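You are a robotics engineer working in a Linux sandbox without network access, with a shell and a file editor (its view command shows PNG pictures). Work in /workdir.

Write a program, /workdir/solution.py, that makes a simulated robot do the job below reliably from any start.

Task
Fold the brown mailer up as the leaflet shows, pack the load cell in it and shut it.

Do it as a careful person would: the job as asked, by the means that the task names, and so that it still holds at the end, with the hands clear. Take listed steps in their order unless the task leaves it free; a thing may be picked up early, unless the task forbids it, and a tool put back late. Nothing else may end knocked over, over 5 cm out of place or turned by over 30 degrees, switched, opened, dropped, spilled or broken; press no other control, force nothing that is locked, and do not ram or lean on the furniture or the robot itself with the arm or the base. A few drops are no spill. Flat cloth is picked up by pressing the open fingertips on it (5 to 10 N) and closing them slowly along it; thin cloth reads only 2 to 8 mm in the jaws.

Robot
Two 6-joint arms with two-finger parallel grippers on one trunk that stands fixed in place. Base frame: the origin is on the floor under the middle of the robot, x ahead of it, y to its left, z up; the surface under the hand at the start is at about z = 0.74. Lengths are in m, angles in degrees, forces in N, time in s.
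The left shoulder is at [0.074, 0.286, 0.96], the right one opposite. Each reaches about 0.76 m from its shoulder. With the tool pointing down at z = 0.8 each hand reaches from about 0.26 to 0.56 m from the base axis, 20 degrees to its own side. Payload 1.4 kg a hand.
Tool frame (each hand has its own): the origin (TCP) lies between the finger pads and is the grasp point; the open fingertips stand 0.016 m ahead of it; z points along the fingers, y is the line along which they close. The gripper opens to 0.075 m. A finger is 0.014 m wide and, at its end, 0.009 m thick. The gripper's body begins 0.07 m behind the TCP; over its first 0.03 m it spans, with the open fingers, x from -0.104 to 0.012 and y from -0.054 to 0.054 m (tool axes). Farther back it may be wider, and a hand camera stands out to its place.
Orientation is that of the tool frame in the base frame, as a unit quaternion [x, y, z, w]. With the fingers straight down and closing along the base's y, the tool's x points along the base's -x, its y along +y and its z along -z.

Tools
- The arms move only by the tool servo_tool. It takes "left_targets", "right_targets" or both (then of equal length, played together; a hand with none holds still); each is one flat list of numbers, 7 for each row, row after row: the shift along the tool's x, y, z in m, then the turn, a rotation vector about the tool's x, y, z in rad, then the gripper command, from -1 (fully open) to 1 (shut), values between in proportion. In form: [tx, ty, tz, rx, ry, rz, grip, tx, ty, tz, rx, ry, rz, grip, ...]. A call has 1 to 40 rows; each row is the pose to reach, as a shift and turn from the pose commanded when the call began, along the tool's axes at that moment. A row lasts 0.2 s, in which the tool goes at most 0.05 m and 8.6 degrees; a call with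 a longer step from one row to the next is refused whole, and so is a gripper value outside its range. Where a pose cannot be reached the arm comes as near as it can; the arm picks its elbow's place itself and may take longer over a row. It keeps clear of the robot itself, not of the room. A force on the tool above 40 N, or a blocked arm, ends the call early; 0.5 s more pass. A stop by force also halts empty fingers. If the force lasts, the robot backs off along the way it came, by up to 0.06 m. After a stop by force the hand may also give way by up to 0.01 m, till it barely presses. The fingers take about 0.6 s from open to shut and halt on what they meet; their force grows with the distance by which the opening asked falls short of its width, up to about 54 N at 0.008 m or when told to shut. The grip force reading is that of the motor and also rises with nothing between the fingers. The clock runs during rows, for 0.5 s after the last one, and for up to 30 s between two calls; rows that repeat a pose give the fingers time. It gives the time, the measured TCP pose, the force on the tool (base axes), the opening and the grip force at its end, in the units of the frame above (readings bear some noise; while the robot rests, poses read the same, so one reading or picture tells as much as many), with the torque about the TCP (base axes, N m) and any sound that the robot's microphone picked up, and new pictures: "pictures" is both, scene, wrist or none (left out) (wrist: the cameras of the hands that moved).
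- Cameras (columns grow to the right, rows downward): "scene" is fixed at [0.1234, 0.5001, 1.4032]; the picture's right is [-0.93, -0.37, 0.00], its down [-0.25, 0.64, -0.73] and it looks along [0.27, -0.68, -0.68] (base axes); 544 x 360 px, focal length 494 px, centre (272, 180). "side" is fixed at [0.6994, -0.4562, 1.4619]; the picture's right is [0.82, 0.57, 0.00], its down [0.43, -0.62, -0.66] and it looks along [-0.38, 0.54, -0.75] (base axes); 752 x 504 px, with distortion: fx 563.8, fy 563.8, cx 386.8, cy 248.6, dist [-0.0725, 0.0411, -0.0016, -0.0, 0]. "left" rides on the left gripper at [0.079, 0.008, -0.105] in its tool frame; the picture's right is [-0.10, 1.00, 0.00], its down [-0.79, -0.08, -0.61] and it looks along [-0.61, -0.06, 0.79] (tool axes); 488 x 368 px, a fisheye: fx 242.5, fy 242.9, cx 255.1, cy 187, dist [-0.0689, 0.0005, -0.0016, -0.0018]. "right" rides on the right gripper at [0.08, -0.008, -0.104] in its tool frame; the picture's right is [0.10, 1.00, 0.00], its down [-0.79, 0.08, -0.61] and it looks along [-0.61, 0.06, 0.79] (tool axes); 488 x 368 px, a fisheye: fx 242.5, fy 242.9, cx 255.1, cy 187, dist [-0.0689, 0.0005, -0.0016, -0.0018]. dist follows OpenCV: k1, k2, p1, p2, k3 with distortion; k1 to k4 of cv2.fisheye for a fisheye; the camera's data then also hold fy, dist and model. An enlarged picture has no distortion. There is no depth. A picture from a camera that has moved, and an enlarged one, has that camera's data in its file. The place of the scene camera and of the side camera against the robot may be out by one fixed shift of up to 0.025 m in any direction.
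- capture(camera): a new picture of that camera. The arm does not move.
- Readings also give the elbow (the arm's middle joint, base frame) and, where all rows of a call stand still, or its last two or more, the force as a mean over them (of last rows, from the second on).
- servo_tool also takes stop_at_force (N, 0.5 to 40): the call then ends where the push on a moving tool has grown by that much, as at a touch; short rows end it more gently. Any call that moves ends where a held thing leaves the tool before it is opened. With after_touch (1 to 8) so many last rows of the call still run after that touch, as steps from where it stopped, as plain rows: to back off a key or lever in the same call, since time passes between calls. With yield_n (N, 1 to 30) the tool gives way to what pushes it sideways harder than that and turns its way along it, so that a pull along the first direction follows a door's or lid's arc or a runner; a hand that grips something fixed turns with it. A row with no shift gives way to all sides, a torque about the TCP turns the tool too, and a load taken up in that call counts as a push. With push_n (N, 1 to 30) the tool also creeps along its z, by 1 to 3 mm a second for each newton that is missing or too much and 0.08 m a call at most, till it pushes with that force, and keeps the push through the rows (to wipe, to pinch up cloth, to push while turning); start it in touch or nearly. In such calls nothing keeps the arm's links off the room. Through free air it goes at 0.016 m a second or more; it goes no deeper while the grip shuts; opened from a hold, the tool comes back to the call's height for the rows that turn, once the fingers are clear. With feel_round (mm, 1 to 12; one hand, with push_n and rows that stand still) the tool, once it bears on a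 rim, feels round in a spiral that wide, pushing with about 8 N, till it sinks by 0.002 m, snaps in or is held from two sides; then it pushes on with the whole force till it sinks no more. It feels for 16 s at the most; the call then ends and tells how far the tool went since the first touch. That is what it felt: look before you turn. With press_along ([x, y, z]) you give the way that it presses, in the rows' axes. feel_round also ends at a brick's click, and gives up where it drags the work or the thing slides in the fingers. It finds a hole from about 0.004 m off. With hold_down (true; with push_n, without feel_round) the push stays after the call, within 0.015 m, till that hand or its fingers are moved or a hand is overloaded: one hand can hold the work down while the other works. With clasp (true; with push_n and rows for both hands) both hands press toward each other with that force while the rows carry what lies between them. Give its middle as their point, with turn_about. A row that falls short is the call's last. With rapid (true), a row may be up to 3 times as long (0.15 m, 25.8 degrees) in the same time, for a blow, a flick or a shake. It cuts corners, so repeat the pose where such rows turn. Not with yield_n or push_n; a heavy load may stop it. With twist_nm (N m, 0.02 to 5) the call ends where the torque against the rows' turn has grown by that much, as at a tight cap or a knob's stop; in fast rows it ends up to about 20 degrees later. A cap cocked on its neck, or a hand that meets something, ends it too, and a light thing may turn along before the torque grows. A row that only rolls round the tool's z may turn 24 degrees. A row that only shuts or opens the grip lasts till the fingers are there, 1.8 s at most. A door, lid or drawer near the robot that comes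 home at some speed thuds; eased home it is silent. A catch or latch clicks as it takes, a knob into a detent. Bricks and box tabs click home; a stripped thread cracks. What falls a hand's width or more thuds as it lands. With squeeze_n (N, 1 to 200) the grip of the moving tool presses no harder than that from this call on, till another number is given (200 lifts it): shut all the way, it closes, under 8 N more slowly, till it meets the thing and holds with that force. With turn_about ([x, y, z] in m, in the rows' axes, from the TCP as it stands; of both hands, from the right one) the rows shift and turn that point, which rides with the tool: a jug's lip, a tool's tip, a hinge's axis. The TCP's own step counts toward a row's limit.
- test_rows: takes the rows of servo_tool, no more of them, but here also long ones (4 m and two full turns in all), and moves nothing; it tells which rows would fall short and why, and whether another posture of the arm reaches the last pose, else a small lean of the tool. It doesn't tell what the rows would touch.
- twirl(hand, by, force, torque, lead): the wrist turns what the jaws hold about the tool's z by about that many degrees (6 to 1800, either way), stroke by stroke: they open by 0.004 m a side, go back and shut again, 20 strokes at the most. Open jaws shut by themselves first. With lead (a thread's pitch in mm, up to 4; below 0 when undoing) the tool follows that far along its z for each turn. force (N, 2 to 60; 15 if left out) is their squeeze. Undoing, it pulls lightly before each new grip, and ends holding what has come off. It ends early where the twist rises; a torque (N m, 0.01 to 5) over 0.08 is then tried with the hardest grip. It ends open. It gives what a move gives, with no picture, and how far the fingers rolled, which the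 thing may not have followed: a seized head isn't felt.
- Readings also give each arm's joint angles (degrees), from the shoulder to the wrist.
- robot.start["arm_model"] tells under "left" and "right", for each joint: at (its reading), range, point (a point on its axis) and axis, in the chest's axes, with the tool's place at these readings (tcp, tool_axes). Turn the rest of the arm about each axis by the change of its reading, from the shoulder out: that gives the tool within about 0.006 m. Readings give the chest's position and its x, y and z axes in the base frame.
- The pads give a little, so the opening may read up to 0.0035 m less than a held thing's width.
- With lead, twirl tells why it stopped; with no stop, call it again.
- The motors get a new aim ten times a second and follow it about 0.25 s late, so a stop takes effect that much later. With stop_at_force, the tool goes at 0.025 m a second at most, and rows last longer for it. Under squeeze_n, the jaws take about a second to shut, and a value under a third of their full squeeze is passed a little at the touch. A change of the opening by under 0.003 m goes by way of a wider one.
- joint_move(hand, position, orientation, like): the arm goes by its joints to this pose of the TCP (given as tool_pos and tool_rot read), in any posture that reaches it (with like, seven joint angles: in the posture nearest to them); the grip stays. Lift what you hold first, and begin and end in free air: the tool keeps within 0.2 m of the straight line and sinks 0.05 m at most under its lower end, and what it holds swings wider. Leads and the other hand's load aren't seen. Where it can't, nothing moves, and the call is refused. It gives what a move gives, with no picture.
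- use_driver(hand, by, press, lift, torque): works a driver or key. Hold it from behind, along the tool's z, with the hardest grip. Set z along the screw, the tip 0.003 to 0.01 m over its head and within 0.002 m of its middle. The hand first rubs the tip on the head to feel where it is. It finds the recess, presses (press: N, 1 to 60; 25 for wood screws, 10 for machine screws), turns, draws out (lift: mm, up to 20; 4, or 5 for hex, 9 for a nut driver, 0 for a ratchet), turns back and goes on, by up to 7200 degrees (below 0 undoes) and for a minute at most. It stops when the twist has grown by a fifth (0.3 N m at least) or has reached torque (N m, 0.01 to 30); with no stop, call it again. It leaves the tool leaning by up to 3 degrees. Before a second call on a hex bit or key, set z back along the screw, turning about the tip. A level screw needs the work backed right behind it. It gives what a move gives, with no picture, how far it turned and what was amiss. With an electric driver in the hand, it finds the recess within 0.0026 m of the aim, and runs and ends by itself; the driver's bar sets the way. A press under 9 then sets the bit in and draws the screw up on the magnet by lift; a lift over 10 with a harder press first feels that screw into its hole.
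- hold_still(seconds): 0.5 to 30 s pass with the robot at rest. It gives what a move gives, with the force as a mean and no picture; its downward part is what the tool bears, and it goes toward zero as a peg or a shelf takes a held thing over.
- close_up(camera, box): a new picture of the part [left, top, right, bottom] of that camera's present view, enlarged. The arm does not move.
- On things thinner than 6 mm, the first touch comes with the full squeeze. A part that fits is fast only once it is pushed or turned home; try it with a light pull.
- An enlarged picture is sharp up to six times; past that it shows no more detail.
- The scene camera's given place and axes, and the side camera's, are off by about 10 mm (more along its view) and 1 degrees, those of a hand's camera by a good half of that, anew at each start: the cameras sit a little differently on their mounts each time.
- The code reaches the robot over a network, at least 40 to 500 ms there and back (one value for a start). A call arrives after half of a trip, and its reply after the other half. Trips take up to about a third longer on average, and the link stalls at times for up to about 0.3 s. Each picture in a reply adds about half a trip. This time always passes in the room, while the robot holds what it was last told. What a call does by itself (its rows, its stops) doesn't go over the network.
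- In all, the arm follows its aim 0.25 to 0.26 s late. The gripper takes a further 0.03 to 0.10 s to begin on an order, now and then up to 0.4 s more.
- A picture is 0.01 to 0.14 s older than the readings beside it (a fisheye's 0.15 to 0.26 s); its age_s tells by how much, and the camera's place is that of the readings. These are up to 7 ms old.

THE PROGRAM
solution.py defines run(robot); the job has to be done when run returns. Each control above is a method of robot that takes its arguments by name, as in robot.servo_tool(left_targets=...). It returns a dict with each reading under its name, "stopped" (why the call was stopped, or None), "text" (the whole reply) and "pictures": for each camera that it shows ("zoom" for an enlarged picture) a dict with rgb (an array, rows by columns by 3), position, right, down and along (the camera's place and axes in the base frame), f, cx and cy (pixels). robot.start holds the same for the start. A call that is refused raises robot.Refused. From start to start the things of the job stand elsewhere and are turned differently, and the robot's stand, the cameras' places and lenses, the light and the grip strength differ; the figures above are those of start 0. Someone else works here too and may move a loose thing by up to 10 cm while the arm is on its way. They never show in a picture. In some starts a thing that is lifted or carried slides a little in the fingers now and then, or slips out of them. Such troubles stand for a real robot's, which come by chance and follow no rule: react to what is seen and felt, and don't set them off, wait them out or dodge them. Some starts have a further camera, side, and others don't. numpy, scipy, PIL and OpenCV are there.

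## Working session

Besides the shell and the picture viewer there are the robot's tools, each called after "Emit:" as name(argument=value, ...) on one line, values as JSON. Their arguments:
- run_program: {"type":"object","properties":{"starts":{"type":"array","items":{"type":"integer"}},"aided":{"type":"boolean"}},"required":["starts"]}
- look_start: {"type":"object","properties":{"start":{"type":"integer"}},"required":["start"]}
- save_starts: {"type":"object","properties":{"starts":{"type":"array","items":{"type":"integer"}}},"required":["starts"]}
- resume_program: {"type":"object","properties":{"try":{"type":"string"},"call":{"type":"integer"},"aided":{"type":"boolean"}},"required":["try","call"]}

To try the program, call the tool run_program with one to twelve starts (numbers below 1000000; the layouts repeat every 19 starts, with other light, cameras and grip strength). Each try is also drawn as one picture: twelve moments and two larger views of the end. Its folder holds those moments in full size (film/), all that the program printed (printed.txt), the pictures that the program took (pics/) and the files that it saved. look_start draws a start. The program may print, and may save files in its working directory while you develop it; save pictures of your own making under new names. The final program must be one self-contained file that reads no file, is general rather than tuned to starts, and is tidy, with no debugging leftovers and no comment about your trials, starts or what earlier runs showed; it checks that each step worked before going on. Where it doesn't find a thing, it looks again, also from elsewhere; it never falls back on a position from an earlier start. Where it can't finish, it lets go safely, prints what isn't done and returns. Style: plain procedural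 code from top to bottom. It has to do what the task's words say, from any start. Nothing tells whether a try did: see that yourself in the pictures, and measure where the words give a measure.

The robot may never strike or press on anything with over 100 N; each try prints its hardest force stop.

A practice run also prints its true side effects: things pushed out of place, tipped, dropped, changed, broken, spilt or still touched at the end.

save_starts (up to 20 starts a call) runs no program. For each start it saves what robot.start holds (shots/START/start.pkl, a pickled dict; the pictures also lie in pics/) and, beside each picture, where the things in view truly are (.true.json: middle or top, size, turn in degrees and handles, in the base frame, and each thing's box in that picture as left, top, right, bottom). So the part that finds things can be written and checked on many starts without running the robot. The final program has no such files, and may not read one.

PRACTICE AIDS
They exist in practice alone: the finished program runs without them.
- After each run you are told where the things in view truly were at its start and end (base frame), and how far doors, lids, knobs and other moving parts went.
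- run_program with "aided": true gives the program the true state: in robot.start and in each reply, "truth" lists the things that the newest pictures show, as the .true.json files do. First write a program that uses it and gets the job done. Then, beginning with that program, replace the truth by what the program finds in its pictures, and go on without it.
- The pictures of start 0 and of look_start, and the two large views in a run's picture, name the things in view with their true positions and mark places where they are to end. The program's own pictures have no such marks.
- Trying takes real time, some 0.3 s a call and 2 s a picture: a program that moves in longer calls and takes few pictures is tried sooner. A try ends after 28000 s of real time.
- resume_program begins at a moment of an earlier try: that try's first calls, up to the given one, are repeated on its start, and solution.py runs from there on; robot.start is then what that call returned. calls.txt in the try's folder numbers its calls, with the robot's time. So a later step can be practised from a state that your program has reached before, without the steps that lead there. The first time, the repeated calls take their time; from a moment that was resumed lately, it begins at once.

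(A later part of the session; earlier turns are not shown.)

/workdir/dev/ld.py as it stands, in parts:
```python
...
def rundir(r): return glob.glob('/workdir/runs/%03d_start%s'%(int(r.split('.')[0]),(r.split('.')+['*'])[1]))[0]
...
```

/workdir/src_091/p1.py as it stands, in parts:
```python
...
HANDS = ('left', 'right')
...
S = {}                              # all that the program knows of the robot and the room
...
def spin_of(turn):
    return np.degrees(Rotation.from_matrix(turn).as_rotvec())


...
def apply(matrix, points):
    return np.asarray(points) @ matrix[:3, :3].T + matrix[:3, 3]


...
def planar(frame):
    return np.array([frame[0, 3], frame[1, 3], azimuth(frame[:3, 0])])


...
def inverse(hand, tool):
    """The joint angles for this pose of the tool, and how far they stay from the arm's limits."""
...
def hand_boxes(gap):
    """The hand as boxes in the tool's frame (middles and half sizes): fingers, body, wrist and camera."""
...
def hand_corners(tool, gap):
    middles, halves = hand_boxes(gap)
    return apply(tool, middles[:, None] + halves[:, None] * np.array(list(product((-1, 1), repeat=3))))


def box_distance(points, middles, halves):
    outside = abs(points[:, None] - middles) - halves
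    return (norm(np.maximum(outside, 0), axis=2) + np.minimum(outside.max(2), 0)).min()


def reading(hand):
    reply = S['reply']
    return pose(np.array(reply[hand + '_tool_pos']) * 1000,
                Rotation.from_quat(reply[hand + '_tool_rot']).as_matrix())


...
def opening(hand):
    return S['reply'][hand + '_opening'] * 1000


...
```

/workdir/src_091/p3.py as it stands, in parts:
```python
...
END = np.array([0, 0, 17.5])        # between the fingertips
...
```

```bash
cd /workdir && grep -n "STIFFNESS =" src/p1.py; cat > /tmp/a.py <<'EOF'
exec(open('/workdir/dev/ld.py').read())
np.set_printoptions(precision=1)
rows=[]
for d in sorted(glob.glob('runs/08[3-9]_*')+glob.glob('runs/090_*')+glob.glob('runs/079_*')):
    try: LOG=pickle.load(open(d+'/log.pkl','rb'))
    except Exception as e: continue
    for i,e in enumerate(LOG[:-1]):
        if 'left_tool_pos' not in e[2] or not e[1] or e[2]['stopped']: continue
        S['reply']=e[2];aim=LOG[i+1][3]
        for h in HANDS:
            if np.allclose(aim[h],e[3][h]): continue
            D=inv(reading(h))@aim[h];p=norm(D[:3,3])
            if p>35:
                dq=inverse(h,aim[h])[0]-inverse(h,reading(h))[0]
                rows.append((p,norm(spin_of(D[:3,:3])),d[5:],e[0],h,e[1][-2:],dq))
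for j in range(6):
    print('joint',j)
    for r in sorted(rows,key=lambda r:-abs(r[-1][j]))[:4]: print('  %.0fmm %.1fdeg'%r[:2],*r[2:])
print('turn')
for r in sorted(rows,key=lambda r:-r[1])[:6]: print('  %.0fmm %.1fdeg'%r[:2],*r[2:])
for k in ('088_start26','089_start34','087_start7','089_start35'):
  print(k)
  for r in rows:
    if r[2]==k[0:] or r[2]==k[0:]:
        if 'fold_flap' in r[5] and r[4]=='right': print('  %.0fmm %.1fdeg'%r[:2],*r[3:])
LOG=pickle.load(open(rundir('88.26')+'/log.pkl','rb'))
for e in LOG:
    if 515<=e[0]<=519 and 'left_tool_pos' in e[2]: print(e[0],e[2]['right_tool_pos'],e[2]['right_wrist_force'],e[2]['right_ft_torque'],e[2]['right_joint angles'],[ (k,v) for k,v in e[2].items() if 'stop' in k])
EOF
python3 /tmp/a.py | cut -c1-220
```

```text
101:STIFFNESS = np.array([80, 80, 80, 10, 10, 10]) * 1000.0     # N mm a radian
joint 0
  40mm 8.0deg 088_start28 200 right ['fold_ears', 'fold_ear'] [ 2.4  1.6 -0.5  0.3 -6.   1.3]
  51mm 11.5deg 087_start9 405 left ['fold_flap', 'press_through'] [ 1.8  3.3 -0.4  7.5 -0.9  2.6]
  40mm 9.0deg 079_start3 398 right ['shut_lid', 'fold_flap'] [-1.6  1.7  0.7  3.6  5.1  0.3]
  40mm 9.3deg 079_start3 400 right ['shut_lid', 'fold_flap'] [-1.5  1.8  0.5  3.7  5.4  0.5]
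joint 1
  89mm 10.0deg 079_start1 121 left ['raise_front_wall', 'wedge_edge'] [ 0.1  7.7  2.7 -1.8 -5.2 -0.7]
  84mm 9.8deg 079_start1 83 left ['raise_front_wall', 'wedge_edge'] [ 0.2  7.6  2.3 -1.4 -4.9 -0.5]
  87mm 9.5deg 079_start1 102 left ['raise_front_wall', 'wedge_edge'] [ 0.1  7.5  3.  -2.2 -4.7 -0.5]
  92mm 13.3deg 089_start39 70 right ['raise_front_wall', 'wedge_edge'] [-0.5  7.4  3.2  2.5  2.2 -0.8]
joint 2
  54mm 6.9deg 079_start7 338 right ['close_side', 'seat_tab'] [-0.5  0.6  7.3 -2.7 -3.9 -1.2]
  39mm 7.8deg 079_start7 347 right ['look', 'snapshot'] [ 0.4 -6.5  4.7 -6.   1.1  0.4]
  55mm 4.6deg 088_start26 110 right ['raise_front_wall', 'lever_wall'] [-1.   3.   4.5 -7.   4.7 -1.5]
  53mm 6.7deg 088_start20 74 right ['raise_front_wall', 'lever_wall'] [ 0.2  2.3  4.1 -5.2 -6.6  1.7]
joint 3
  77mm 14.8deg 087_start14 118 left ['raise_front_wall', 'wedge_edge'] [ -0.1   3.5   0.2 -17.6  -2.1  -3.6]
  77mm 14.5deg 089_start33 107 left ['raise_front_wall', 'wedge_edge'] [ -0.2   3.7   0.2 -17.6  -1.7  -3.7]
  72mm 13.7deg 088_start14 86 left ['raise_front_wall', 'wedge_edge'] [  0.3   3.9   0.9 -17.4  -5.3   0.9]
  76mm 14.6deg 084_start14 139 left ['raise_front_wall', 'wedge_edge'] [ -0.1   3.5   0.1 -17.4  -2.   -3.4]
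joint 4
  90mm 15.3deg 079_start0 147 right ['raise_back_wall', 'crease_back_wall'] [-0.2  5.8  2.6  2.4 11.9 -2.7]
  88mm 15.1deg 079_start10 115 right ['raise_back_wall', 'crease_back_wall'] [-0.   5.5  2.8  2.1 11.9 -2.6]
  88mm 15.0deg 088_start27 119 right ['raise_back_wall', 'crease_back_wall'] [-0.2  5.4  2.9  1.9 11.9 -2.5]
  89mm 15.2deg 088_start21 124 right ['raise_back_wall', 'crease_back_wall'] [-0.   5.9  2.4  2.4 11.9 -2.7]
joint 5
  76mm 14.6deg 084_start14 148 left ['raise_front_wall', 'wedge_edge'] [ -0.3   3.8  -0.3 -16.9  -2.4  -4.4]
  66mm 16.4deg 090_start49 694 right ['fold_flap', 'press_through'] [0.2 2.5 1.8 8.  2.6 4.4]
  70mm 17.0deg 090_start49 695 right ['fold_flap', 'press_through'] [0.4 2.5 2.  8.6 1.6 4.3]
  66mm 10.2deg 089_start30 63 left ['raise_front_wall', 'wedge_edge'] [  0.3   4.7   0.8 -12.5  -3.9   4.2]
turn
  139mm 24.1deg 079_start1 123 left ['raise_front_wall', 'wedge_edge'] [-0.4  6.3  3.8 13.3 -0.8  2.4]
  90mm 17.5deg 089_start34 568 right ['fold_flap', 'press_through'] [ 0.2  3.1  1.9 10.2 -0.2  4. ]
  101mm 17.1deg 088_start17 60 left ['raise_front_wall', 'wedge_edge'] [ 0.3  5.2  3.5  8.  -5.1  2. ]
  87mm 17.1deg 089_start34 566 right ['fold_flap', 'press_through'] [-0.   3.   1.9 10.   0.5  3.8]
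  76mm 17.0deg 088_start22 537 right ['fold_flap', 'press_through'] [ 0.5  2.1  2.2 10.1 -2.5  3.5]
  70mm 17.0deg 090_start49 695 right ['fold_flap', 'press_through'] [0.4 2.5 2.  8.6 1.6 4.3]
088_start26
  65mm 11.6deg 416 right ['fold_flap', 'turn_lid'] [0.1 2.4 1.8 7.1 1.3 0.5]
  59mm 10.7deg 423 right ['fold_flap', 'press_through'] [-0.2  2.3  1.5  6.2  2.6  0.5]
  60mm 10.8deg 425 right ['fold_flap', 'press_through'] [-0.2  2.3  1.5  6.5  2.2  0.3]
  57mm 10.4deg 427 right ['fold_flap', 'press_through'] [-0.5  2.3  1.3  5.8  3.4  0.4]
  59mm 10.7deg 429 right ['fold_flap', 'press_through'] [-0.3  2.3  1.4  6.2  2.6  0.5]
  62mm 11.3deg 431 right ['fold_flap', 'press_through'] [-0.   2.4  1.6  6.7  1.7  0.6]
  65mm 12.1deg 433 right ['fold_flap', 'press_through'] [0.1 2.5 1.7 7.1 1.1 1. ]
  69mm 12.8deg 435 right ['fold_flap', 'press_through'] [0.3 2.6 1.9 7.5 0.3 1.1]
  73mm 13.3deg 437 right ['fold_flap', 'press_through'] [ 0.5  2.6  2.3  7.6 -0.5  1. ]
  64mm 11.5deg 441 right ['shut_lid', 'fold_flap'] [0.1 2.4 1.8 7.  1.  0.4]
  71mm 13.1deg 490 right ['fold_flap', 'turn_lid'] [0.  2.7 1.6 8.4 1.2 0.7]
  67mm 12.4deg 497 right ['fold_flap', 'press_through'] [-0.3  2.5  1.5  7.8  2.5  0.5]
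  68mm 12.5deg 499 right ['fold_flap', 'press_through'] [-0.3  2.7  1.4  7.9  2.2  0.6]
  65mm 12.2deg 501 right ['fold_flap', 'press_through'] [-0.7  2.5  1.2  7.4  3.5  0.6]
  63mm 12.0deg 503 right ['fold_flap', 'press_through'] [-0.9  2.4  1.1  7.1  4.2  0.4]
  64mm 12.6deg 505 right ['fold_flap', 'press_through'] [-0.7  2.6  1.2  7.1  3.4  1.8]
  64mm 12.6deg 507 right ['fold_flap', 'press_through'] [-0.8  2.5  1.2  7.   3.8  1.8]
  63mm 12.5deg 509 right ['fold_flap', 'press_through'] [-0.9  2.5  1.2  6.8  4.   1.8]
  67mm 13.2deg 511 right ['fold_flap', 'press_through'] [-0.4  2.6  1.3  7.8  2.2  2.1]
  73mm 14.2deg 513 right ['fold_flap', 'press_through'] [0.  2.7 1.6 8.3 0.7 2.4]
  79mm 15.4deg 515 right ['fold_flap', 'press_through'] [ 0.5  2.8  1.9  9.1 -1.2  2.4]
  81mm 15.8deg 517 right ['fold_flap', 'press_through'] [ 0.6  2.8  1.9  9.5 -1.6  2.4]
  72mm 12.9deg 553 right ['fold_flap', 'turn_lid'] [0.1 2.5 1.6 8.5 0.6 0.5]
  70mm 12.6deg 560 right ['fold_flap', 'press_through'] [-0.1  2.4  1.5  8.6  1.2  0.3]
  70mm 12.9deg 562 right ['fold_flap', 'press_through'] [-0.2  2.4  1.5  8.9  0.7  0.5]
  71mm 13.1deg 564 right ['fold_flap', 'press_through'] [-0.   2.4  1.6  8.9  0.4  0.8]
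  73mm 13.4deg 566 right ['fold_flap', 'press_through'] [0.2 2.4 1.6 9.1 0.3 0.9]
  74mm 13.7deg 568 right ['fold_flap', 'press_through'] [ 0.3  2.5  1.6  9.1 -0.5  1.3]
  76mm 14.2deg 570 right ['fold_flap', 'press_through'] [ 0.5  2.5  1.7  9.3 -1.3  1.4]
  70mm 13.0deg 574 right ['shut_lid', 'fold_flap'] [-0.1  2.3  1.4  8.9  0.4  0.9]
089_start34
  65mm 11.0deg 421 right ['fold_flap', 'turn_lid'] [ 0.2  2.5  2.   7.3 -0.2 -1.2]
  58mm 10.8deg 428 right ['fold_flap', 'press_through'] [-0.2  2.3  1.6  6.3  1.6  0.6]
  59mm 11.1deg 430 right ['fold_flap', 'press_through'] [-0.1  2.4  1.4  6.7  1.6  0.7]
  59mm 11.6deg 432 right ['fold_flap', 'press_through'] [-0.1  2.4  1.5  6.6  1.7  1.3]
  57mm 11.2deg 434 right ['fold_flap', 'press_through'] [-0.3  2.3  1.4  6.1  2.3  1.5]
  59mm 11.9deg 436 right ['fold_flap', 'press_through'] [-0.1  2.4  1.3  6.9  1.8  1.6]
  58mm 12.0deg 438 right ['fold_flap', 'press_through'] [-0.1  2.4  1.3  6.7  2.1  1.9]
  63mm 12.9deg 440 right ['fold_flap', 'press_through'] [0.2 2.4 1.6 7.3 1.2 2.1]
  68mm 13.9deg 442 right ['fold_flap', 'press_through'] [0.4 2.6 1.8 7.8 0.1 2.4]
  72mm 14.8deg 444 right ['fold_flap', 'press_through'] [ 0.6  2.6  1.9  8.2 -0.7  2.6]
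  62mm 12.4deg 448 right ['shut_lid', 'fold_flap'] [0.  2.4 1.6 6.9 1.2 1.9]
  85mm 15.6deg 551 right ['fold_flap', 'turn_lid'] [-0.3  3.   1.8  9.9  1.2  1.5]
  82mm 15.1deg 558 right ['fold_flap', 'press_through'] [-0.6  3.   1.6  9.3  1.9  1.7]
  84mm 16.4deg 560 right ['fold_flap', 'press_through'] [-0.4  3.   1.7  9.5  1.6  3.6]
  84mm 16.4deg 562 right ['fold_flap', 'press_through'] [-0.5  3.   1.6  9.7  1.4  3.5]
  87mm 16.9deg 564 right ['fold_flap', 'press_through'] [-0.1  3.1  1.7 10.   0.7  3.7]
  87mm 17.1deg 566 right ['fold_flap', 'press_through'] [-0.   3.   1.9 10.   0.5  3.8]
  90mm 17.5deg 568 right ['fold_flap', 'press_through'] [ 0.2  3.1  1.9 10.2 -0.2  4. ]
  85mm 16.3deg 572 right ['shut_lid', 'fold_flap'] [-0.4  3.   1.8  9.5  1.5  3.4]
  68mm 11.6deg 638 right ['fold_flap', 'turn_lid'] [-0.5  2.5  1.5  7.5  2.7 -0.6]
  68mm 11.7deg 649 right ['fold_flap', 'press_through'] [-0.2  2.5  1.5  7.7  1.3 -0.4]
  70mm 11.9deg 651 right ['fold_flap', 'press_through'] [ 0.1  2.6  1.5  7.9  0.3 -0.2]
  72mm 12.2deg 653 right ['fold_flap', 'press_through'] [ 0.5  2.6  1.7  7.9 -0.2 -0.2]
  73mm 12.2deg 655 right ['fold_flap', 'press_through'] [ 0.8  2.6  1.9  7.7 -0.6 -0.2]
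  66mm 11.0deg 659 right ['shut_lid', 'fold_flap'] [-0.3  2.5  1.5  7.   2.2 -1.2]
087_start7
  49mm 8.8deg 418 right ['fold_flap', 'press_through'] [-0.8  2.6  0.6  4.3  5.1 -1. ]
  49mm 9.1deg 419 right ['fold_flap', 'press_through'] [-0.7  2.5  1.   3.5  5.4 -0.1]
  49mm 9.5deg 420 right ['fold_flap', 'press_through'] [-1.2  2.4  0.7  2.5  6.8  0. ]
  49mm 9.6deg 421 right ['fold_flap', 'press_through'] [-1.1  2.4  0.7  2.8  6.6  0.3]
  49mm 9.9deg 422 right ['fold_flap', 'press_through'] [-0.9  2.4  0.8  3.2  6.2  0.6]
  48mm 10.0deg 423 right ['fold_flap', 'press_through'] [-1.1  2.3  0.7  3.   7.   0.4]
  49mm 10.0deg 424 right ['fold_flap', 'press_through'] [-0.9  2.4  1.   3.2  6.1  0.8]
  49mm 10.0deg 425 right ['fold_flap', 'press_through'] [-0.9  2.3  1.   2.9  6.4  0.8]
  50mm 10.3deg 426 right ['fold_flap', 'press_through'] [-0.5  2.5  1.1  4.5  4.9  0.9]
  54mm 11.0deg 427 right ['fold_flap', 'press_through'] [-0.1  2.8  1.1  5.7  3.2  1. ]
089_start35
  51mm 10.1deg 390 right ['fold_flap', 'turn_lid'] [0.1 1.7 1.5 6.5 0.9 0.4]
  45mm 9.3deg 397 right ['fold_flap', 'press_through'] [-0.1  1.7  1.3  5.3  2.1  0.8]
  46mm 9.5deg 399 right ['fold_flap', 'press_through'] [-0.1  1.7  1.3  5.5  2.2  1. ]
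  47mm 9.9deg 401 right ['fold_flap', 'press_through'] [-0.1  1.7  1.3  5.8  1.9  1.2]
  44mm 9.7deg 403 right ['fold_flap', 'press_through'] [-0.3  1.7  1.2  5.1  2.8  1.5]
  42mm 9.8deg 405 right ['fold_flap', 'press_through'] [-0.3  1.6  1.2  4.7  3.6  2. ]
  46mm 10.6deg 407 right ['fold_flap', 'press_through'] [-0.1  1.7  1.2  5.7  2.6  2.2]
  51mm 11.5deg 409 right ['fold_flap', 'press_through'] [0.1 1.8 1.4 6.3 1.4 2.4]
  56mm 12.6deg 411 right ['fold_flap', 'press_through'] [0.3 1.8 1.7 7.  0.6 2.6]
  60mm 13.2deg 413 right ['fold_flap', 'press_through'] [ 0.5  1.9  1.8  7.6 -0.4  2.3]
  50mm 10.4deg 417 right ['shut_lid', 'fold_flap'] [-0.   1.8  1.5  6.1  1.5  1.2]
515 [0.4525, 0.0898, 0.8219] [2.0, 0.7, 6.9] [-0.07, -0.18, -0.04] [37.8, 45.5, 0.0, 114.9, -49.6, 56.7, -41.1] [('stopped', None)]
517 [0.4524, 0.0898, 0.8219] [2.9, 1.6, 5.8] [-0.07, -0.14, 0.02] [37.8, 45.5, 0.0, 115.0, -49.7, 56.7, -41.2] [('stopped', None)]
519 [0.4551, 0.0901, 0.8248] [1.7, 0.5, -1.7] [0.22, -0.17, 0.03] [37.8, 45.5, 0.0, 114.8, -50.3, 57.0, -41.5] [('stopped', 'stopped in row 3 (right hand): the arm was blocked; the commanded pose is now the measured one'
```

```bash
cd /workdir && sed -n '/^def hand_boxes/,/^def mirror/p' src/p1.py | head -60; cat > /tmp/a.py <<'EOF'
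exec(open('/workdir/dev/ld.py').read())
np.set_printoptions(precision=0)
def dense(T,gap):
    c=hand_corners(T,gap);return ((c[:,:,None]+c[:,None])/2)[:,np.triu_indices(8)[0],np.triu_indices(8)[1]].reshape(-1,3)
def dist(A,ga,B,gb): return min(box_distance(apply(inv(A),dense(B,gb)),*hand_boxes(ga)),box_distance(apply(inv(B),dense(A,ga)),*hand_boxes(gb)))
for d in sorted(glob.glob('runs/088_*')+glob.glob('runs/089_*')+glob.glob('runs/090_*')):
    LOG=pickle.load(open(d+'/log.pkl','rb'));R=[]
    for i,e in enumerate(LOG[:-1]):
        if 'left_tool_pos' not in e[2] or not e[1] or e[2]['stopped'] or e[1][-2:]!=['fold_flap','press_through']: continue
        S.update(e[4]);S['reply']=e[2];aim=LOG[i+1][3];gl,gr=opening('left'),opening('right');M=inv(S['mailer'])
        R.append((dist(aim['left'],gl,aim['right'],gr),dist(reading('left'),gl,aim['right'],gr),dist(aim['left'],gl,reading('right'),gr),dist(reading('left'),gl,reading('right'),gr),e[0],apply(M@aim['left'],END),apply(M@aim['right'],END),planar(S['mailer'])))
    if R: r=min(R,key=lambda r:r[0]);print(d[5:],'cc%.0f ac%.0f ca%.0f aa%.0f'%r[:4],*r[4:],'n',len(R))
EOF
python3 /tmp/a.py | cut -c1-220
```

```text
def hand_boxes(gap):
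    """The hand as boxes in the tool's frame (middles and half sizes): fingers, body, wrist and camera."""
    slices = ((-7, 4, 17, 7.5), (-20, -8, 4, 8.5), (-34, -20, -8, 11), (-52, -32, -20, 15),
              (-78, -44, -32, 20), (-104, -64, -44, 23))
    boxes = [(x, 8, *sorted([s * gap / 2, s * (gap / 2 + thick)]), z0, z1)
             for x, z0, z1, thick in slices for s in (-1, 1)]
    boxes += [(-104, 12, -54, 54, -86, -64), (-98, -14, -29, 29, -112, -86), (-73, -15, -29, 29, -240, -112),
              (-15, 80, -12, 12, -122, -110), (72, 104, -22, 22, -131, -99)]
    boxes = np.reshape(boxes, (-1, 3, 2))
    return boxes.mean(2), np.ptp(boxes, axis=2) / 2


def arm_points(hand, tool):
    """Middles of balls that make up the forearm and the wrist."""
    q = inverse(hand, tool)[0]
    turn = rz(SIDE[hand] * q[0])
    joints = [shoulder(hand) + turn @ [20, 0, 0]]
    for angle, link in zip(q[1:4], LINKS):
        turn = turn @ ry(angle)
        joints.append(joints[-1] + turn @ link)
    return np.array([*np.linspace(joints[1], joints[2], 7), joints[3] + turn @ [-65, 0, 0],
                     joints[3] + turn @ [-50, 0, -45]])


def hand_corners(tool, gap):
    middles, halves = hand_boxes(gap)
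    return apply(tool, middles[:, None] + halves[:, None] * np.array(list(product((-1, 1), repeat=3))))


def box_distance(points, middles, halves):
    outside = abs(points[:, None] - middles) - halves
    return (norm(np.maximum(outside, 0), axis=2) + np.minimum(outside.max(2), 0)).min()


def reading(hand):
    reply = S['reply']
    return pose(np.array(reply[hand + '_tool_pos']) * 1000,
                Rotation.from_quat(reply[hand + '_tool_rot']).as_matrix())


def corrected(hand, tool):
    """Where the tool truly is when it reads so, by the calibrated joint offsets."""
    return forward(hand, inverse(hand, tool)[0] + S['offsets'][hand])


def tool_pose(hand):
    return corrected(hand, reading(hand))


def opening(hand):
    return S['reply'][hand + '_opening'] * 1000


# ---------------------------------------------------------------- the mailer

def mirror(outline):
088_start21 cc36 ac40 ca15 aa20 406 [ -8.  12. 101.] [ 45. -16.  48.] [433.  38. -91.] n 8
088_start22 cc25 ac34 ca2 aa8 615 [-8. -1. 93.] [ 42. -14.  41.] [ 452.   22. -117.] n 22
088_start23 cc45 ac49 ca17 aa21 419 [ 32.  30. 109.] [ 83. -13.  15.] [427. 141. -93.] n 9
088_start24 cc43 ac44 ca5 aa4 404 [  4.  30. 103.] [ 60. -27.  26.] [447. 208. -93.] n 9
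088_start26 cc44 ac53 ca15 aa22 437 [ 22.  14. 104.] [ 74. -15.  11.] [484. 182. -92.] n 25
088_start27 cc23 ac28 ca-3 aa-0 405 [ 17.  41. 109.] [ 55. -16.  44.] [431. 115. -90.] n 9
088_start29 cc39 ac41 ca12 aa13 439 [ -7.  20. 100.] [ 50. -31.  41.] [436. 104. -94.] n 9
088_start31 cc34 ac41 ca11 aa19 403 [ 15.  31. 107.] [ 61. -18.  44.] [440.  66. -94.] n 12
089_start32 cc46 ac49 ca10 aa20 558 [ 18.  25. 106.] [ 73. -18.  22.] [453. 174. -94.] n 9
089_start33 cc44 ac48 ca2 aa15 524 [ 16.  46. 105.] [ 71. -24.  19.] [418. 204. -91.] n 11
089_start34 cc32 ac42 ca-7 aa7 655 [23. 45. 97.] [ 76. -14.  15.] [ 507.  135. -118.] n 20
089_start35 cc31 ac39 ca3 aa12 413 [ 14.  29. 107.] [ 61. -13.  40.] [423. 126. -94.] n 9
089_start36 cc42 ac45 ca4 aa4 410 [ 13.  37. 106.] [ 67. -16.  26.] [406. 206. -91.] n 9
089_start37 cc23 ac29 ca-6 aa-3 496 [ -2.  16. 103.] [ 39. -13.  44.] [430. 150. -91.] n 8
089_start39 cc35 ac40 ca12 aa21 464 [ 15.  26. 105.] [ 64. -15.  37.] [433.  72. -94.] n 9
089_start41 cc31 ac34 ca11 aa7 435 [-14.  19.  98.] [ 37. -30.  47.] [439.  87. -93.] n 9
089_start44 cc47 ac54 ca12 aa18 458 [  2.  18. 104.] [ 65. -28.  29.] [423. 164. -96.] n 9
089_start47 cc28 ac32 ca3 aa11 432 [ 6. 11. 98.] [ 58. -26.  39.] [442.  42. -95.] n 9
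090_start49 cc30 ac36 ca3 aa9 454 [ 0.  7. 99.] [ 55. -31.  37.] [440.  69. -96.] n 26
090_start51 cc45 ac47 ca10 aa18 489 [ 19.  26. 107.] [ 73. -19.  24.] [427. 177. -92.] n 9
090_start53 cc39 ac42 ca7 aa16 442 [ 27.  36. 112.] [ 71. -11.  31.] [441. 161. -92.] n 9
```

```bash
cd /workdir && for d in runs/087_start7 runs/088_start26 runs/088_start24 runs/089_start32 runs/089_start34 runs/089_start44 runs/090_start51 runs/089_start47; do echo "# $d $(grep -h '^== 2' $d/out.txt | grep -o '{.*')"; sed -n '/^== 5/,$p' $d/out.txt | grep -E "look|>>|^==" | sed -E 's/\[ +/[/g; s/ +/ /g' | awk '{if($2=="look") printf "%s%s%s,%s,%s ", $1,$3,$4,$5,$6; else printf "%s%s ",$1,$2}' | tr -d '['; echo; done; python3 dev/pf.py 91.64 450 180 -92 374:LR:88 402:LR:88 425:LR:88 2>&1 | tail -3
```

```text
# runs/087_start7 {'tape': -80, 'near': 156, 'left': 384, 'far': 596}
==5 154l396,56,6] 164l418,184,-90] ==6 167r418,184,-89] 174l414,190,-88] 184l415,189,-88] ==7 186l415,189,-89] 196r416,189,-88] 206r419,191,-88] ==8 208r418,191,-88] 218r422,190,-89] ==9 220r422,190,-89] 230l423,189,-88] 248r428,190,-89] 268l421,188,-88] ==10 271l423,188,-88] 279r436,187,-88] 298l436,187,-89] 316r430,186,-85] 321l429,185,-85] 328r435,186,-85] 343r436,185,-85] ==11 349r436,184,-85] 363r437,185,-85] ==12 368l436,184,-85] 375r437,185,-85] 395l432,183,-87] 415l430,183,-86] 466l397,173,-95] >>466 477l397,171,-95] 539l402,173,-93] ==13 541l402,175,-93] 561l408,173,-94] >>561 568l408,172,-95] 588l419,173,-98] 
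# runs/088_start26 {'tape': -80, 'near': 156, 'left': 384, 'far': 596}
==5 168l399,51,6] 178l426,185,-89] ==6 181r425,185,-89] 188l425,190,-89] 198l425,189,-89] ==7 200l425,189,-89] 210r427,189,-88] 220r429,190,-88] ==8 222r429,190,-88] 232r432,190,-89] ==9 234r433,189,-89] 244l433,190,-89] 265r441,190,-89] 283l435,189,-88] ==10 286l436,190,-88] 294r450,192,-88] 315l455,196,-88] 337r467,194,-89] ==11 340r467,193,-89] 354r472,191,-87] ==12 359l470,192,-87] 366r482,191,-86] 387l479,188,-88] 415l483,189,-89] 419l484,182,-92] 463l449,172,-96] >>463 471l448,171,-96] 476r448,173,-96] 489l448,169,-99] 493l449,162,-102] >>521 534l446,159,-106] 539r445,161,-106] 552l442,156,-109] 556l441,149,-112] 597l436,149,-119] ==13 599l436,149,-119] 611l445,146,-125] 
# runs/088_start24 {'tape': -44, 'near': 296, 'left': 420, 'far': 764}
==5 143l411,45,5] 153l417,218,-89] ==6 156r417,219,-89] 163l414,220,-88] 173l421,214,-89] ==7 175l422,214,-89] 185r423,216,-89] 195r425,217,-89] ==8 197r425,218,-89] 207r429,219,-89] ==9 209r430,218,-89] 219l429,216,-89] 237r440,216,-90] 256l434,215,-89] ==10 259l435,215,-89] 267r452,215,-89] 286l450,216,-89] 303r454,215,-90] ==11 306r454,215,-90] 320r454,214,-89] ==12 325l451,213,-89] 332r454,215,-89] 353l448,213,-91] 380l444,213,-91] 384l447,208,-93] 428l445,206,-97] ==13 430l445,207,-96] 442l450,206,-95] >>442 449l450,206,-96] 461l463,206,-100] 
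# runs/089_start32 {'tape': -84, 'near': 244, 'left': 380, 'far': 692}
==5 141r410,32,5] 151r425,145,-66] 154l423,143,-66] 164l421,180,-89] ==6 167r420,182,-89] 174l419,184,-88] 184l420,182,-88] ==7 186l420,182,-88] 196r421,184,-88] 206r422,186,-88] ==8 208r422,186,-88] 218r424,185,-89] ==9 220r425,185,-89] 230l425,182,-89] 255l428,182,-89] 257l428,182,-89] 267r429,185,-89] 269r429,184,-89] 279l430,182,-89] 298r450,186,-90] >>304 315r438,180,-95] 322l437,181,-95] 337r452,183,-95] >>343 354r445,185,-100] 362l422,179,-89] 384r439,180,-91] 414l427,174,-89] 417l426,174,-89] 424r442,180,-89] 441l444,177,-90] 460r452,180,-90] 463r452,179,-90] ==10 465r452,179,-90] 479r453,179,-90] ==11 484l452,179,-90] 491r457,180,-90] 512l453,178,-91] 534l451,178,-91] 538l453,174,-94] 591l460,173,-91] ==12 593l461,173,-91] 
# runs/089_start34 {'tape': -80, 'near': 188, 'left': 388, 'far': 644}
==5 177r412,50,6] 187r439,162,-64] 190l441,160,-64] 200l424,185,-89] ==6 203r422,185,-89] 210l422,189,-87] 220l429,185,-88] ==7 222l429,186,-88] 232r428,187,-89] 242r431,188,-88] ==8 244r430,188,-88] 254r435,188,-89] ==9 256r435,187,-89] 266l436,187,-88] 292r442,188,-89] 311l436,185,-87] 314l437,185,-87] 322r448,187,-88] 343r448,187,-88] 349r448,186,-88] ==10 351r447,186,-88] 365r449,186,-89] ==11 370l449,187,-88] 377r448,187,-88] 397l446,185,-89] 420l437,186,-89] 424l445,180,-94] 486l470,175,-99] ==12 488l470,177,-99] 508l488,173,-105] 528l509,169,-109] 530l509,169,-109] 533l509,170,-109] 538r507,168,-109] 550l510,167,-109] 554l511,170,-109] 601l475,186,-111] >>601 608l475,186,-111] 610l476,189,-111] 613l476,192,-110] 622r470,188,-111] 637l511,151,-119] 645l507,135,-118] >>692 701l415,225,-92] 703l414,227,-92] 706l414,227,-92] 711r414,226,-92] 730l438,237,-74] 738l449,252,-70] 778l427,188,-66] >>778 785l426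,187,-66] 
# runs/089_start44 {'tape': -96, 'near': 160, 'left': 368, 'far': 572}
==5 149l373,22,5] >>153 163l374,-13,6] 166r367,-13,6] 176r414,120,-66] 179l415,121,-66] 191l415,169,-89] ==6 196r415,166,-90] 203l413,170,-89] 213l415,168,-90] ==7 215l415,167,-90] 229r414,165,-89] 241r416,166,-89] ==8 245r415,168,-89] 259r419,169,-90] ==9 265r417,167,-89] 279l421,172,-90] 307r421,170,-90] 329l421,172,-89] 332l419,171,-89] 340r430,168,-90] 359r432,169,-91] 365r431,169,-91] ==10 367r430,169,-91] 381r430,169,-91] ==11 386l429,170,-90] 393r429,170,-91] 412l423,167,-92] 434l419,168,-93] 438l423,164,-96] 491l422,161,-100] ==12 493l422,160,-100] 
# runs/090_start51 {'tape': -84, 'near': 244, 'left': 380, 'far': 696}
==5 189l408,34,5] 199l420,179,-89] ==6 202r419,179,-89] 209l415,182,-88] 219l415,182,-88] ==7 221l415,182,-88] 231r416,182,-88] 241r417,184,-88] ==8 243r418,183,-88] 253r421,184,-89] ==9 255r421,182,-88] 265l422,181,-88] 290l422,180,-88] 292l422,181,-88] 311r427,182,-89] 332l422,180,-88] 335l422,180,-88] 343r434,182,-88] 359r433,182,-88] 361r433,182,-88] 387l432,182,-88] 402r434,181,-88] 405r434,181,-88] ==10 407r434,182,-88] 421r434,181,-88] ==11 426l433,182,-88] 433r433,183,-88] 454l429,179,-89] 475l425,181,-89] 478l427,177,-92] 514l432,175,-90] ==12 516l432,175,-90] 
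# runs/089_start47 {'tape': -244, 'near': 168, 'left': 224, 'far': 560}
==5 163r367,-9,5] 173r420,40,-72] 176l420,42,-72] 186l423,41,-89] ==6 189r422,39,-89] 196l420,47,-87] 206l425,43,-88] ==7 208l425,43,-88] 218r429,38,-89] 228r430,39,-89] ==8 230r430,39,-89] 240r432,41,-89] ==9 242r431,41,-89] 252l433,45,-89] 278r436,42,-90] 299l432,43,-89] 302l432,44,-89] 310r444,43,-91] 333r442,42,-90] 339r441,42,-90] ==10 341r441,42,-90] 355r442,41,-90] ==11 360l441,44,-90] 367r444,43,-91] 387l440,43,-92] 408l440,45,-93] 412l442,42,-95] 468l453,40,-102] ==12 470l455,41,-102] 
374 left [457. 172. -87.] q0.88 front=85 back=85 lid=-1 outerL=92 outerR=88
402 left [465. 167. -89.] q0.88 front=85 back=85 lid=2 outerL=93 outerR=86
425 left [467. 167. -90.] q0.84 front=86 back=85 lid=0 outerL=93 outerR=86
```

```bash
cd /workdir && sed -n 323,340p src/p4.py; cat dev/sub.py; cat dev/x_both.py dev/x_side.py dev/x_lid.py; sed -n 400,520p src/p3.py; grep -n "look" runs/089_start33/out.txt | sed -n 28,32p | cut -c1-150
```

```text
def side_grasp(hand, y=-80):
    return 31 * SIDE[hand], y, 48 * SIDE[hand], -SIDE[hand]


def let_go(hand):
    """Take this hand off the front wall; one that nothing else holds is first eased back."""
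    if hand in S['holds']:
        k = eased(S['holds'].pop(hand))
        if not S['holds'] and not any(map(side_is_locked, HANDS)):
            k = tilted(k, -44 * Y, rx(17))
            expect(12, front=62)
        move(hand, k, turn=4, hold=1)
        k = vary(k, gap=22)
        move(hand, k, squeeze_n=200)
        move(hand, backed(k, 25), backed(k, 50, 40), backed(k, 70, 90))


def hold_front(hand, y=-80):
def sub(f,*pairs):
    f='/workdir/src/'+f+'.py';s=open(f).read()
    for a,b in pairs:
        if isinstance(a,tuple): i=s.index(a[0]);a=s[i:s.index(a[1],i)]
        assert s.count(a)==1,(s.count(a),a)
        s=s.replace(a,b)
    open(f,'w').write(s)

_seat, _drawn, _flap, VAR = seat_tab, seat_with_lid_drawn, fold_flap, {'left': 1, 'right': 1, 'lid': 1}
def seat_tab(hand):
    if not VAR[hand]: _seat(hand)
def seat_with_lid_drawn(hand):
    if VAR[hand]:
        VAR[hand] = 0; say('   (forced miss)'); return
    _drawn(hand)
_tuck = tuck_flap_in
def tuck_flap_in():
    if VAR['lid']:
        VAR['lid'] = 0; say('   (forced wide vee)'); play({'left': [(S['aim']['left'], 37)] * 3})
    _tuck()
_run = run
def run(robot):
    VAR.update(left=1, right=1, lid=1); _run(robot)


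LAYS={0:(294,-34),1:(427,62),2:(384,-75),3:(433,135),4:(444,128),5:(508,215),6:(283,232),7:(331,88),8:(351,118),9:(247,26),10:(400,43),11:(316,95),12:(390,60),13:(402,144),14:(245,207),15:(331,99),16:(356,103),17:(491,187),18:(419,126)}
_seat, _drawn, _run, VAR = seat_tab, seat_with_lid_drawn, run, {}
def seat_tab(hand):
    if VAR.get('miss') != hand: _seat(hand)
def seat_with_lid_drawn(hand):
    if VAR.get('miss') == hand:
        VAR['miss'] = None; say('   (forced miss)'); return
    _drawn(hand)
def run(robot):
    t = [t for t in robot.start['truth'] if t['name'] == 'brown mailer'][0]
    lay = min(LAYS, key=lambda i: norm(np.array(LAYS[i]) - np.array(t['centre'][:2]) * 1000))
    VAR['miss'] = {0: 'left', 13: 'left', 6: 'right', 11: 'right'}.get(lay)
    say('layout', lay, VAR)
    _run(robot)


LAYS={0:(294,-34),1:(427,62),2:(384,-75),3:(433,135),4:(444,128),5:(508,215),6:(283,232),7:(331,88),8:(351,118),9:(247,26),10:(400,43),11:(316,95),12:(390,60),13:(402,144),14:(245,207),15:(331,99),16:(356,103),17:(491,187),18:(419,126)}
_tuck, _run, VAR = tuck_flap_in, run, {}
def tuck_flap_in():
    if VAR.get('miss'):
        VAR['miss'] = False; say('   (forced miss)')
        expect(8, front=82, back=90); expect(14, lid=92, flap=86); suspect({'lid': 50, 'flap': 50})
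        move('left', lid_top_key(30, 0, 70, 3), hold=2, squeeze_n=200)
        move('left', *[lid_top_key(l, 0, 75, 4) for l in (45, 60, 74)], step=8)
        return
    _tuck()
def run(robot):
    t = [t for t in robot.start['truth'] if t['name'] == 'brown mailer'][0]
    lay = min(LAYS, key=lambda i: norm(np.array(LAYS[i]) - np.array(t['centre'][:2]) * 1000))
    VAR['miss'] = lay in MISS
    say('layout', lay, VAR)
    _run(robot)
MISS = (1, 7, 12)

def spread_out(hand, keys, count):
    """So many of these keys, as unlike in the arm's joints as can be, in an order that keeps moves short."""
    joints = np.array([inverse(hand, key_pose(k))[0] for k in keys]) * [2, 2, 2, 1, 1, 0.6]
    chosen = [0]
    while len(chosen) < min(count, len(keys)):
        chosen.append(norm(joints[:, None] - joints[chosen], axis=2).min(1).argmax())
    return [keys[i] for i in sorted(chosen, key=lambda i: joints[i, 5])]


def find_fingertip(grey, guess):
    left, top = np.round(guess).astype(int) - [30, 32]
    window = cv2.resize(grey[top:top + 80, left:left + 60], None, fx=4, fy=4, interpolation=cv2.INTER_CUBIC)
    threshold = (np.percentile(window[-40:], 15) + np.percentile(window[:100], 40)) / 2
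    _, labels, stats, _ = cv2.connectedComponentsWithStats(np.uint8(window < threshold))
    rows, columns = np.nonzero(labels == 1 + stats[1:, cv2.CC_STAT_AREA].argmax())
    return np.array([columns[rows < rows.min() + 6].mean() + 0.5, rows.min() + 0.5]) / 4 - 0.5 + [left, top]


def solve_calibration(sightings):
    """Joint offsets and camera mounts with which all views agree on one blank that lies on the table."""
    open_tips = np.array([[5, -38.5, 16], [5, 38.5, 16]])
    lenses, tips = {view['hand']: view['lens'] for view, _ in sightings}, {}
    for hand in HANDS:
        grey = np.median([view['grey'] for view, _ in sightings if view['hand'] == hand], 0)
        guesses = project(lenses[hand], apply(inv(S['stated mounts'][hand]), open_tips))
        tips[hand] = np.array([find_fingertip(grey, guess) for guess in guesses])
    spread = np.array([30, 30, 6] + ([2] * 6 + [6, 6, 9] + [0.6] * 3) * 2)

    def unpack(v):
        parts = dict(zip(HANDS, v[3:].reshape(2, 12)))
        return (S['mailer'] @ pose([v[0], v[1], 0], rz(v[2])), {hand: parts[hand][:6] for hand in HANDS},
                {hand: S['stated mounts'][hand] @ twist(parts[hand][6:]) for hand in HANDS})

    def residuals(v):
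        frame, offsets, mounts = unpack(v)
        errors = []
        for view, seen in sightings:
            tool = forward(view['hand'], view['joints'] + offsets[view['hand']])
            error, end = tool @ mounts[view['hand']] @ seen @ inv(frame), apply(tool, END)
            errors += [*(apply(error, end) - end), *spin_of(error[:3, :3]) * 4]
        for hand in HANDS:
            errors += list(3 * (project(lenses[hand], apply(inv(mounts[hand]), open_tips)) - tips[hand]).ravel())
        return np.r_[errors, 0.7 * v / spread]

    result = least_squares(residuals, np.zeros(27), loss='soft_l1', f_scale=1.5, x_scale=spread)
    return *unpack(result.x), abs(result.fun[:6 * len(sightings)]).max()


def calibrate():
    """Use the flat blank as a target, to learn how far joints and cameras are from what they read."""
    options = [(towards + camera, towards, by, distance) for distance, camera, towards, by in
               product((260, 320), (0, -50, 50), (0, -45, 45), (10, -5, 25, 40))]
    sightings = []
    for hand, count in (('left', 6), ('right', 6), ('left', 1)):
        park(OTHER[hand])
        keys = list(sight_keys(hand, apply(S['mailer'], [0, 35, 0]), options))
        for k in spread_out(hand, keys, count) if keys else []:
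            view = snapshot(hand, k)
            frame, _, share = fine_fit(view, find_blank(view)[0], {}, [], level=False)
            if share > 0.75:
                sightings.append((view, inv(camera_pose(view)) @ frame))
                S['mailer'] = on_table(*planar(frame))
    views = [view for view, _ in sightings]
    if any(sum(view['hand'] == hand for view in views) < 4 for hand in HANDS):
        raise Trouble('too few good views of the blank')
    frame, offsets, mounts, worst = solve_calibration(sightings)
    if worst > 8:
        raise Trouble('the views of the blank do not agree')
    S.update(mailer=frame, offsets=offsets, mounts=mounts)
    S['area'] = find_work_area(views) or S['area']
    S['cell'] = find_disc(views, cell_ground(), CELL_HEIGHT)[0]


def cell_ground():
    area, xs, ys = S['area'], GRID[:, 0, 0], GRID[0, :, 1]
    strip = GRID[(xs > area['near'] - 30) & (xs < area['far'] + 20)]
    return strip[:, (ys > area['tape'] - 190) & (ys < area['left'] + 30)]


def cell_seen_near(view, place, within, least=0.6):
    """Whether this view shows the cell's top so near to a place; if so, the cell's place is brought up to date."""
    reach = within + 42
    grid = place + np.mgrid[-reach:reach + 1, -reach:reach + 1].transpose(1, 2, 0)
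    spot, score = find_disc([view], grid, CELL_HEIGHT)
    found = score > least and norm(spot - place) < within
    if found:
        S['cell'] = spot
    return found


def look_for_cell(hand):
    """Find the cell's top from close by; if it is not where it was, search the table and look again."""
    options = [(camera, 0, by, distance) for distance in (230, 290, 350) for by in (0, 12, 25, 40)
               for camera in (45, -45, 0, 90, -90)]
    middle = np.array([(S['area']['near'] + S['area']['far']) / 2, S['area']['tape'] + 60])
    for overview in (False, False, True, False):
        place = middle if overview else S['cell']
        k = next(sight_keys(hand, np.r_[place, TABLE + CELL_HEIGHT], options[40:] if overview else options), None)
        if k:
            view = snapshot(hand, k)
            if cell_seen_near(view, place, 25):
                return
            S['cell'] = find_disc([view], cell_ground(), CELL_HEIGHT)[0]
    raise Trouble('the load cell is not in sight')


46:  299 look r [414 216 -88] [-6.   5.2  0.8] front=90/90 back=67/66 frontearR=82/74 backearR=95/84 q 0.88
48:  301 look r [414 216 -88] [-6.2  5.4  1. ] front=90/90 back=65/66 q 0.88
49:  311 look r [416 217 -89] [-5.9  6.7  1.3] front=89/89 back=65/66 outerR=47/-99 q 0.87
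51:  313 look r [417 216 -89] [-5.5  6.   1.4] front=89/89 back=65/66 q 0.88
52:  323 look l [418 215 -88] [-4.7  4.3  0.9] front=90/89 back=66/66 q 0.86
```

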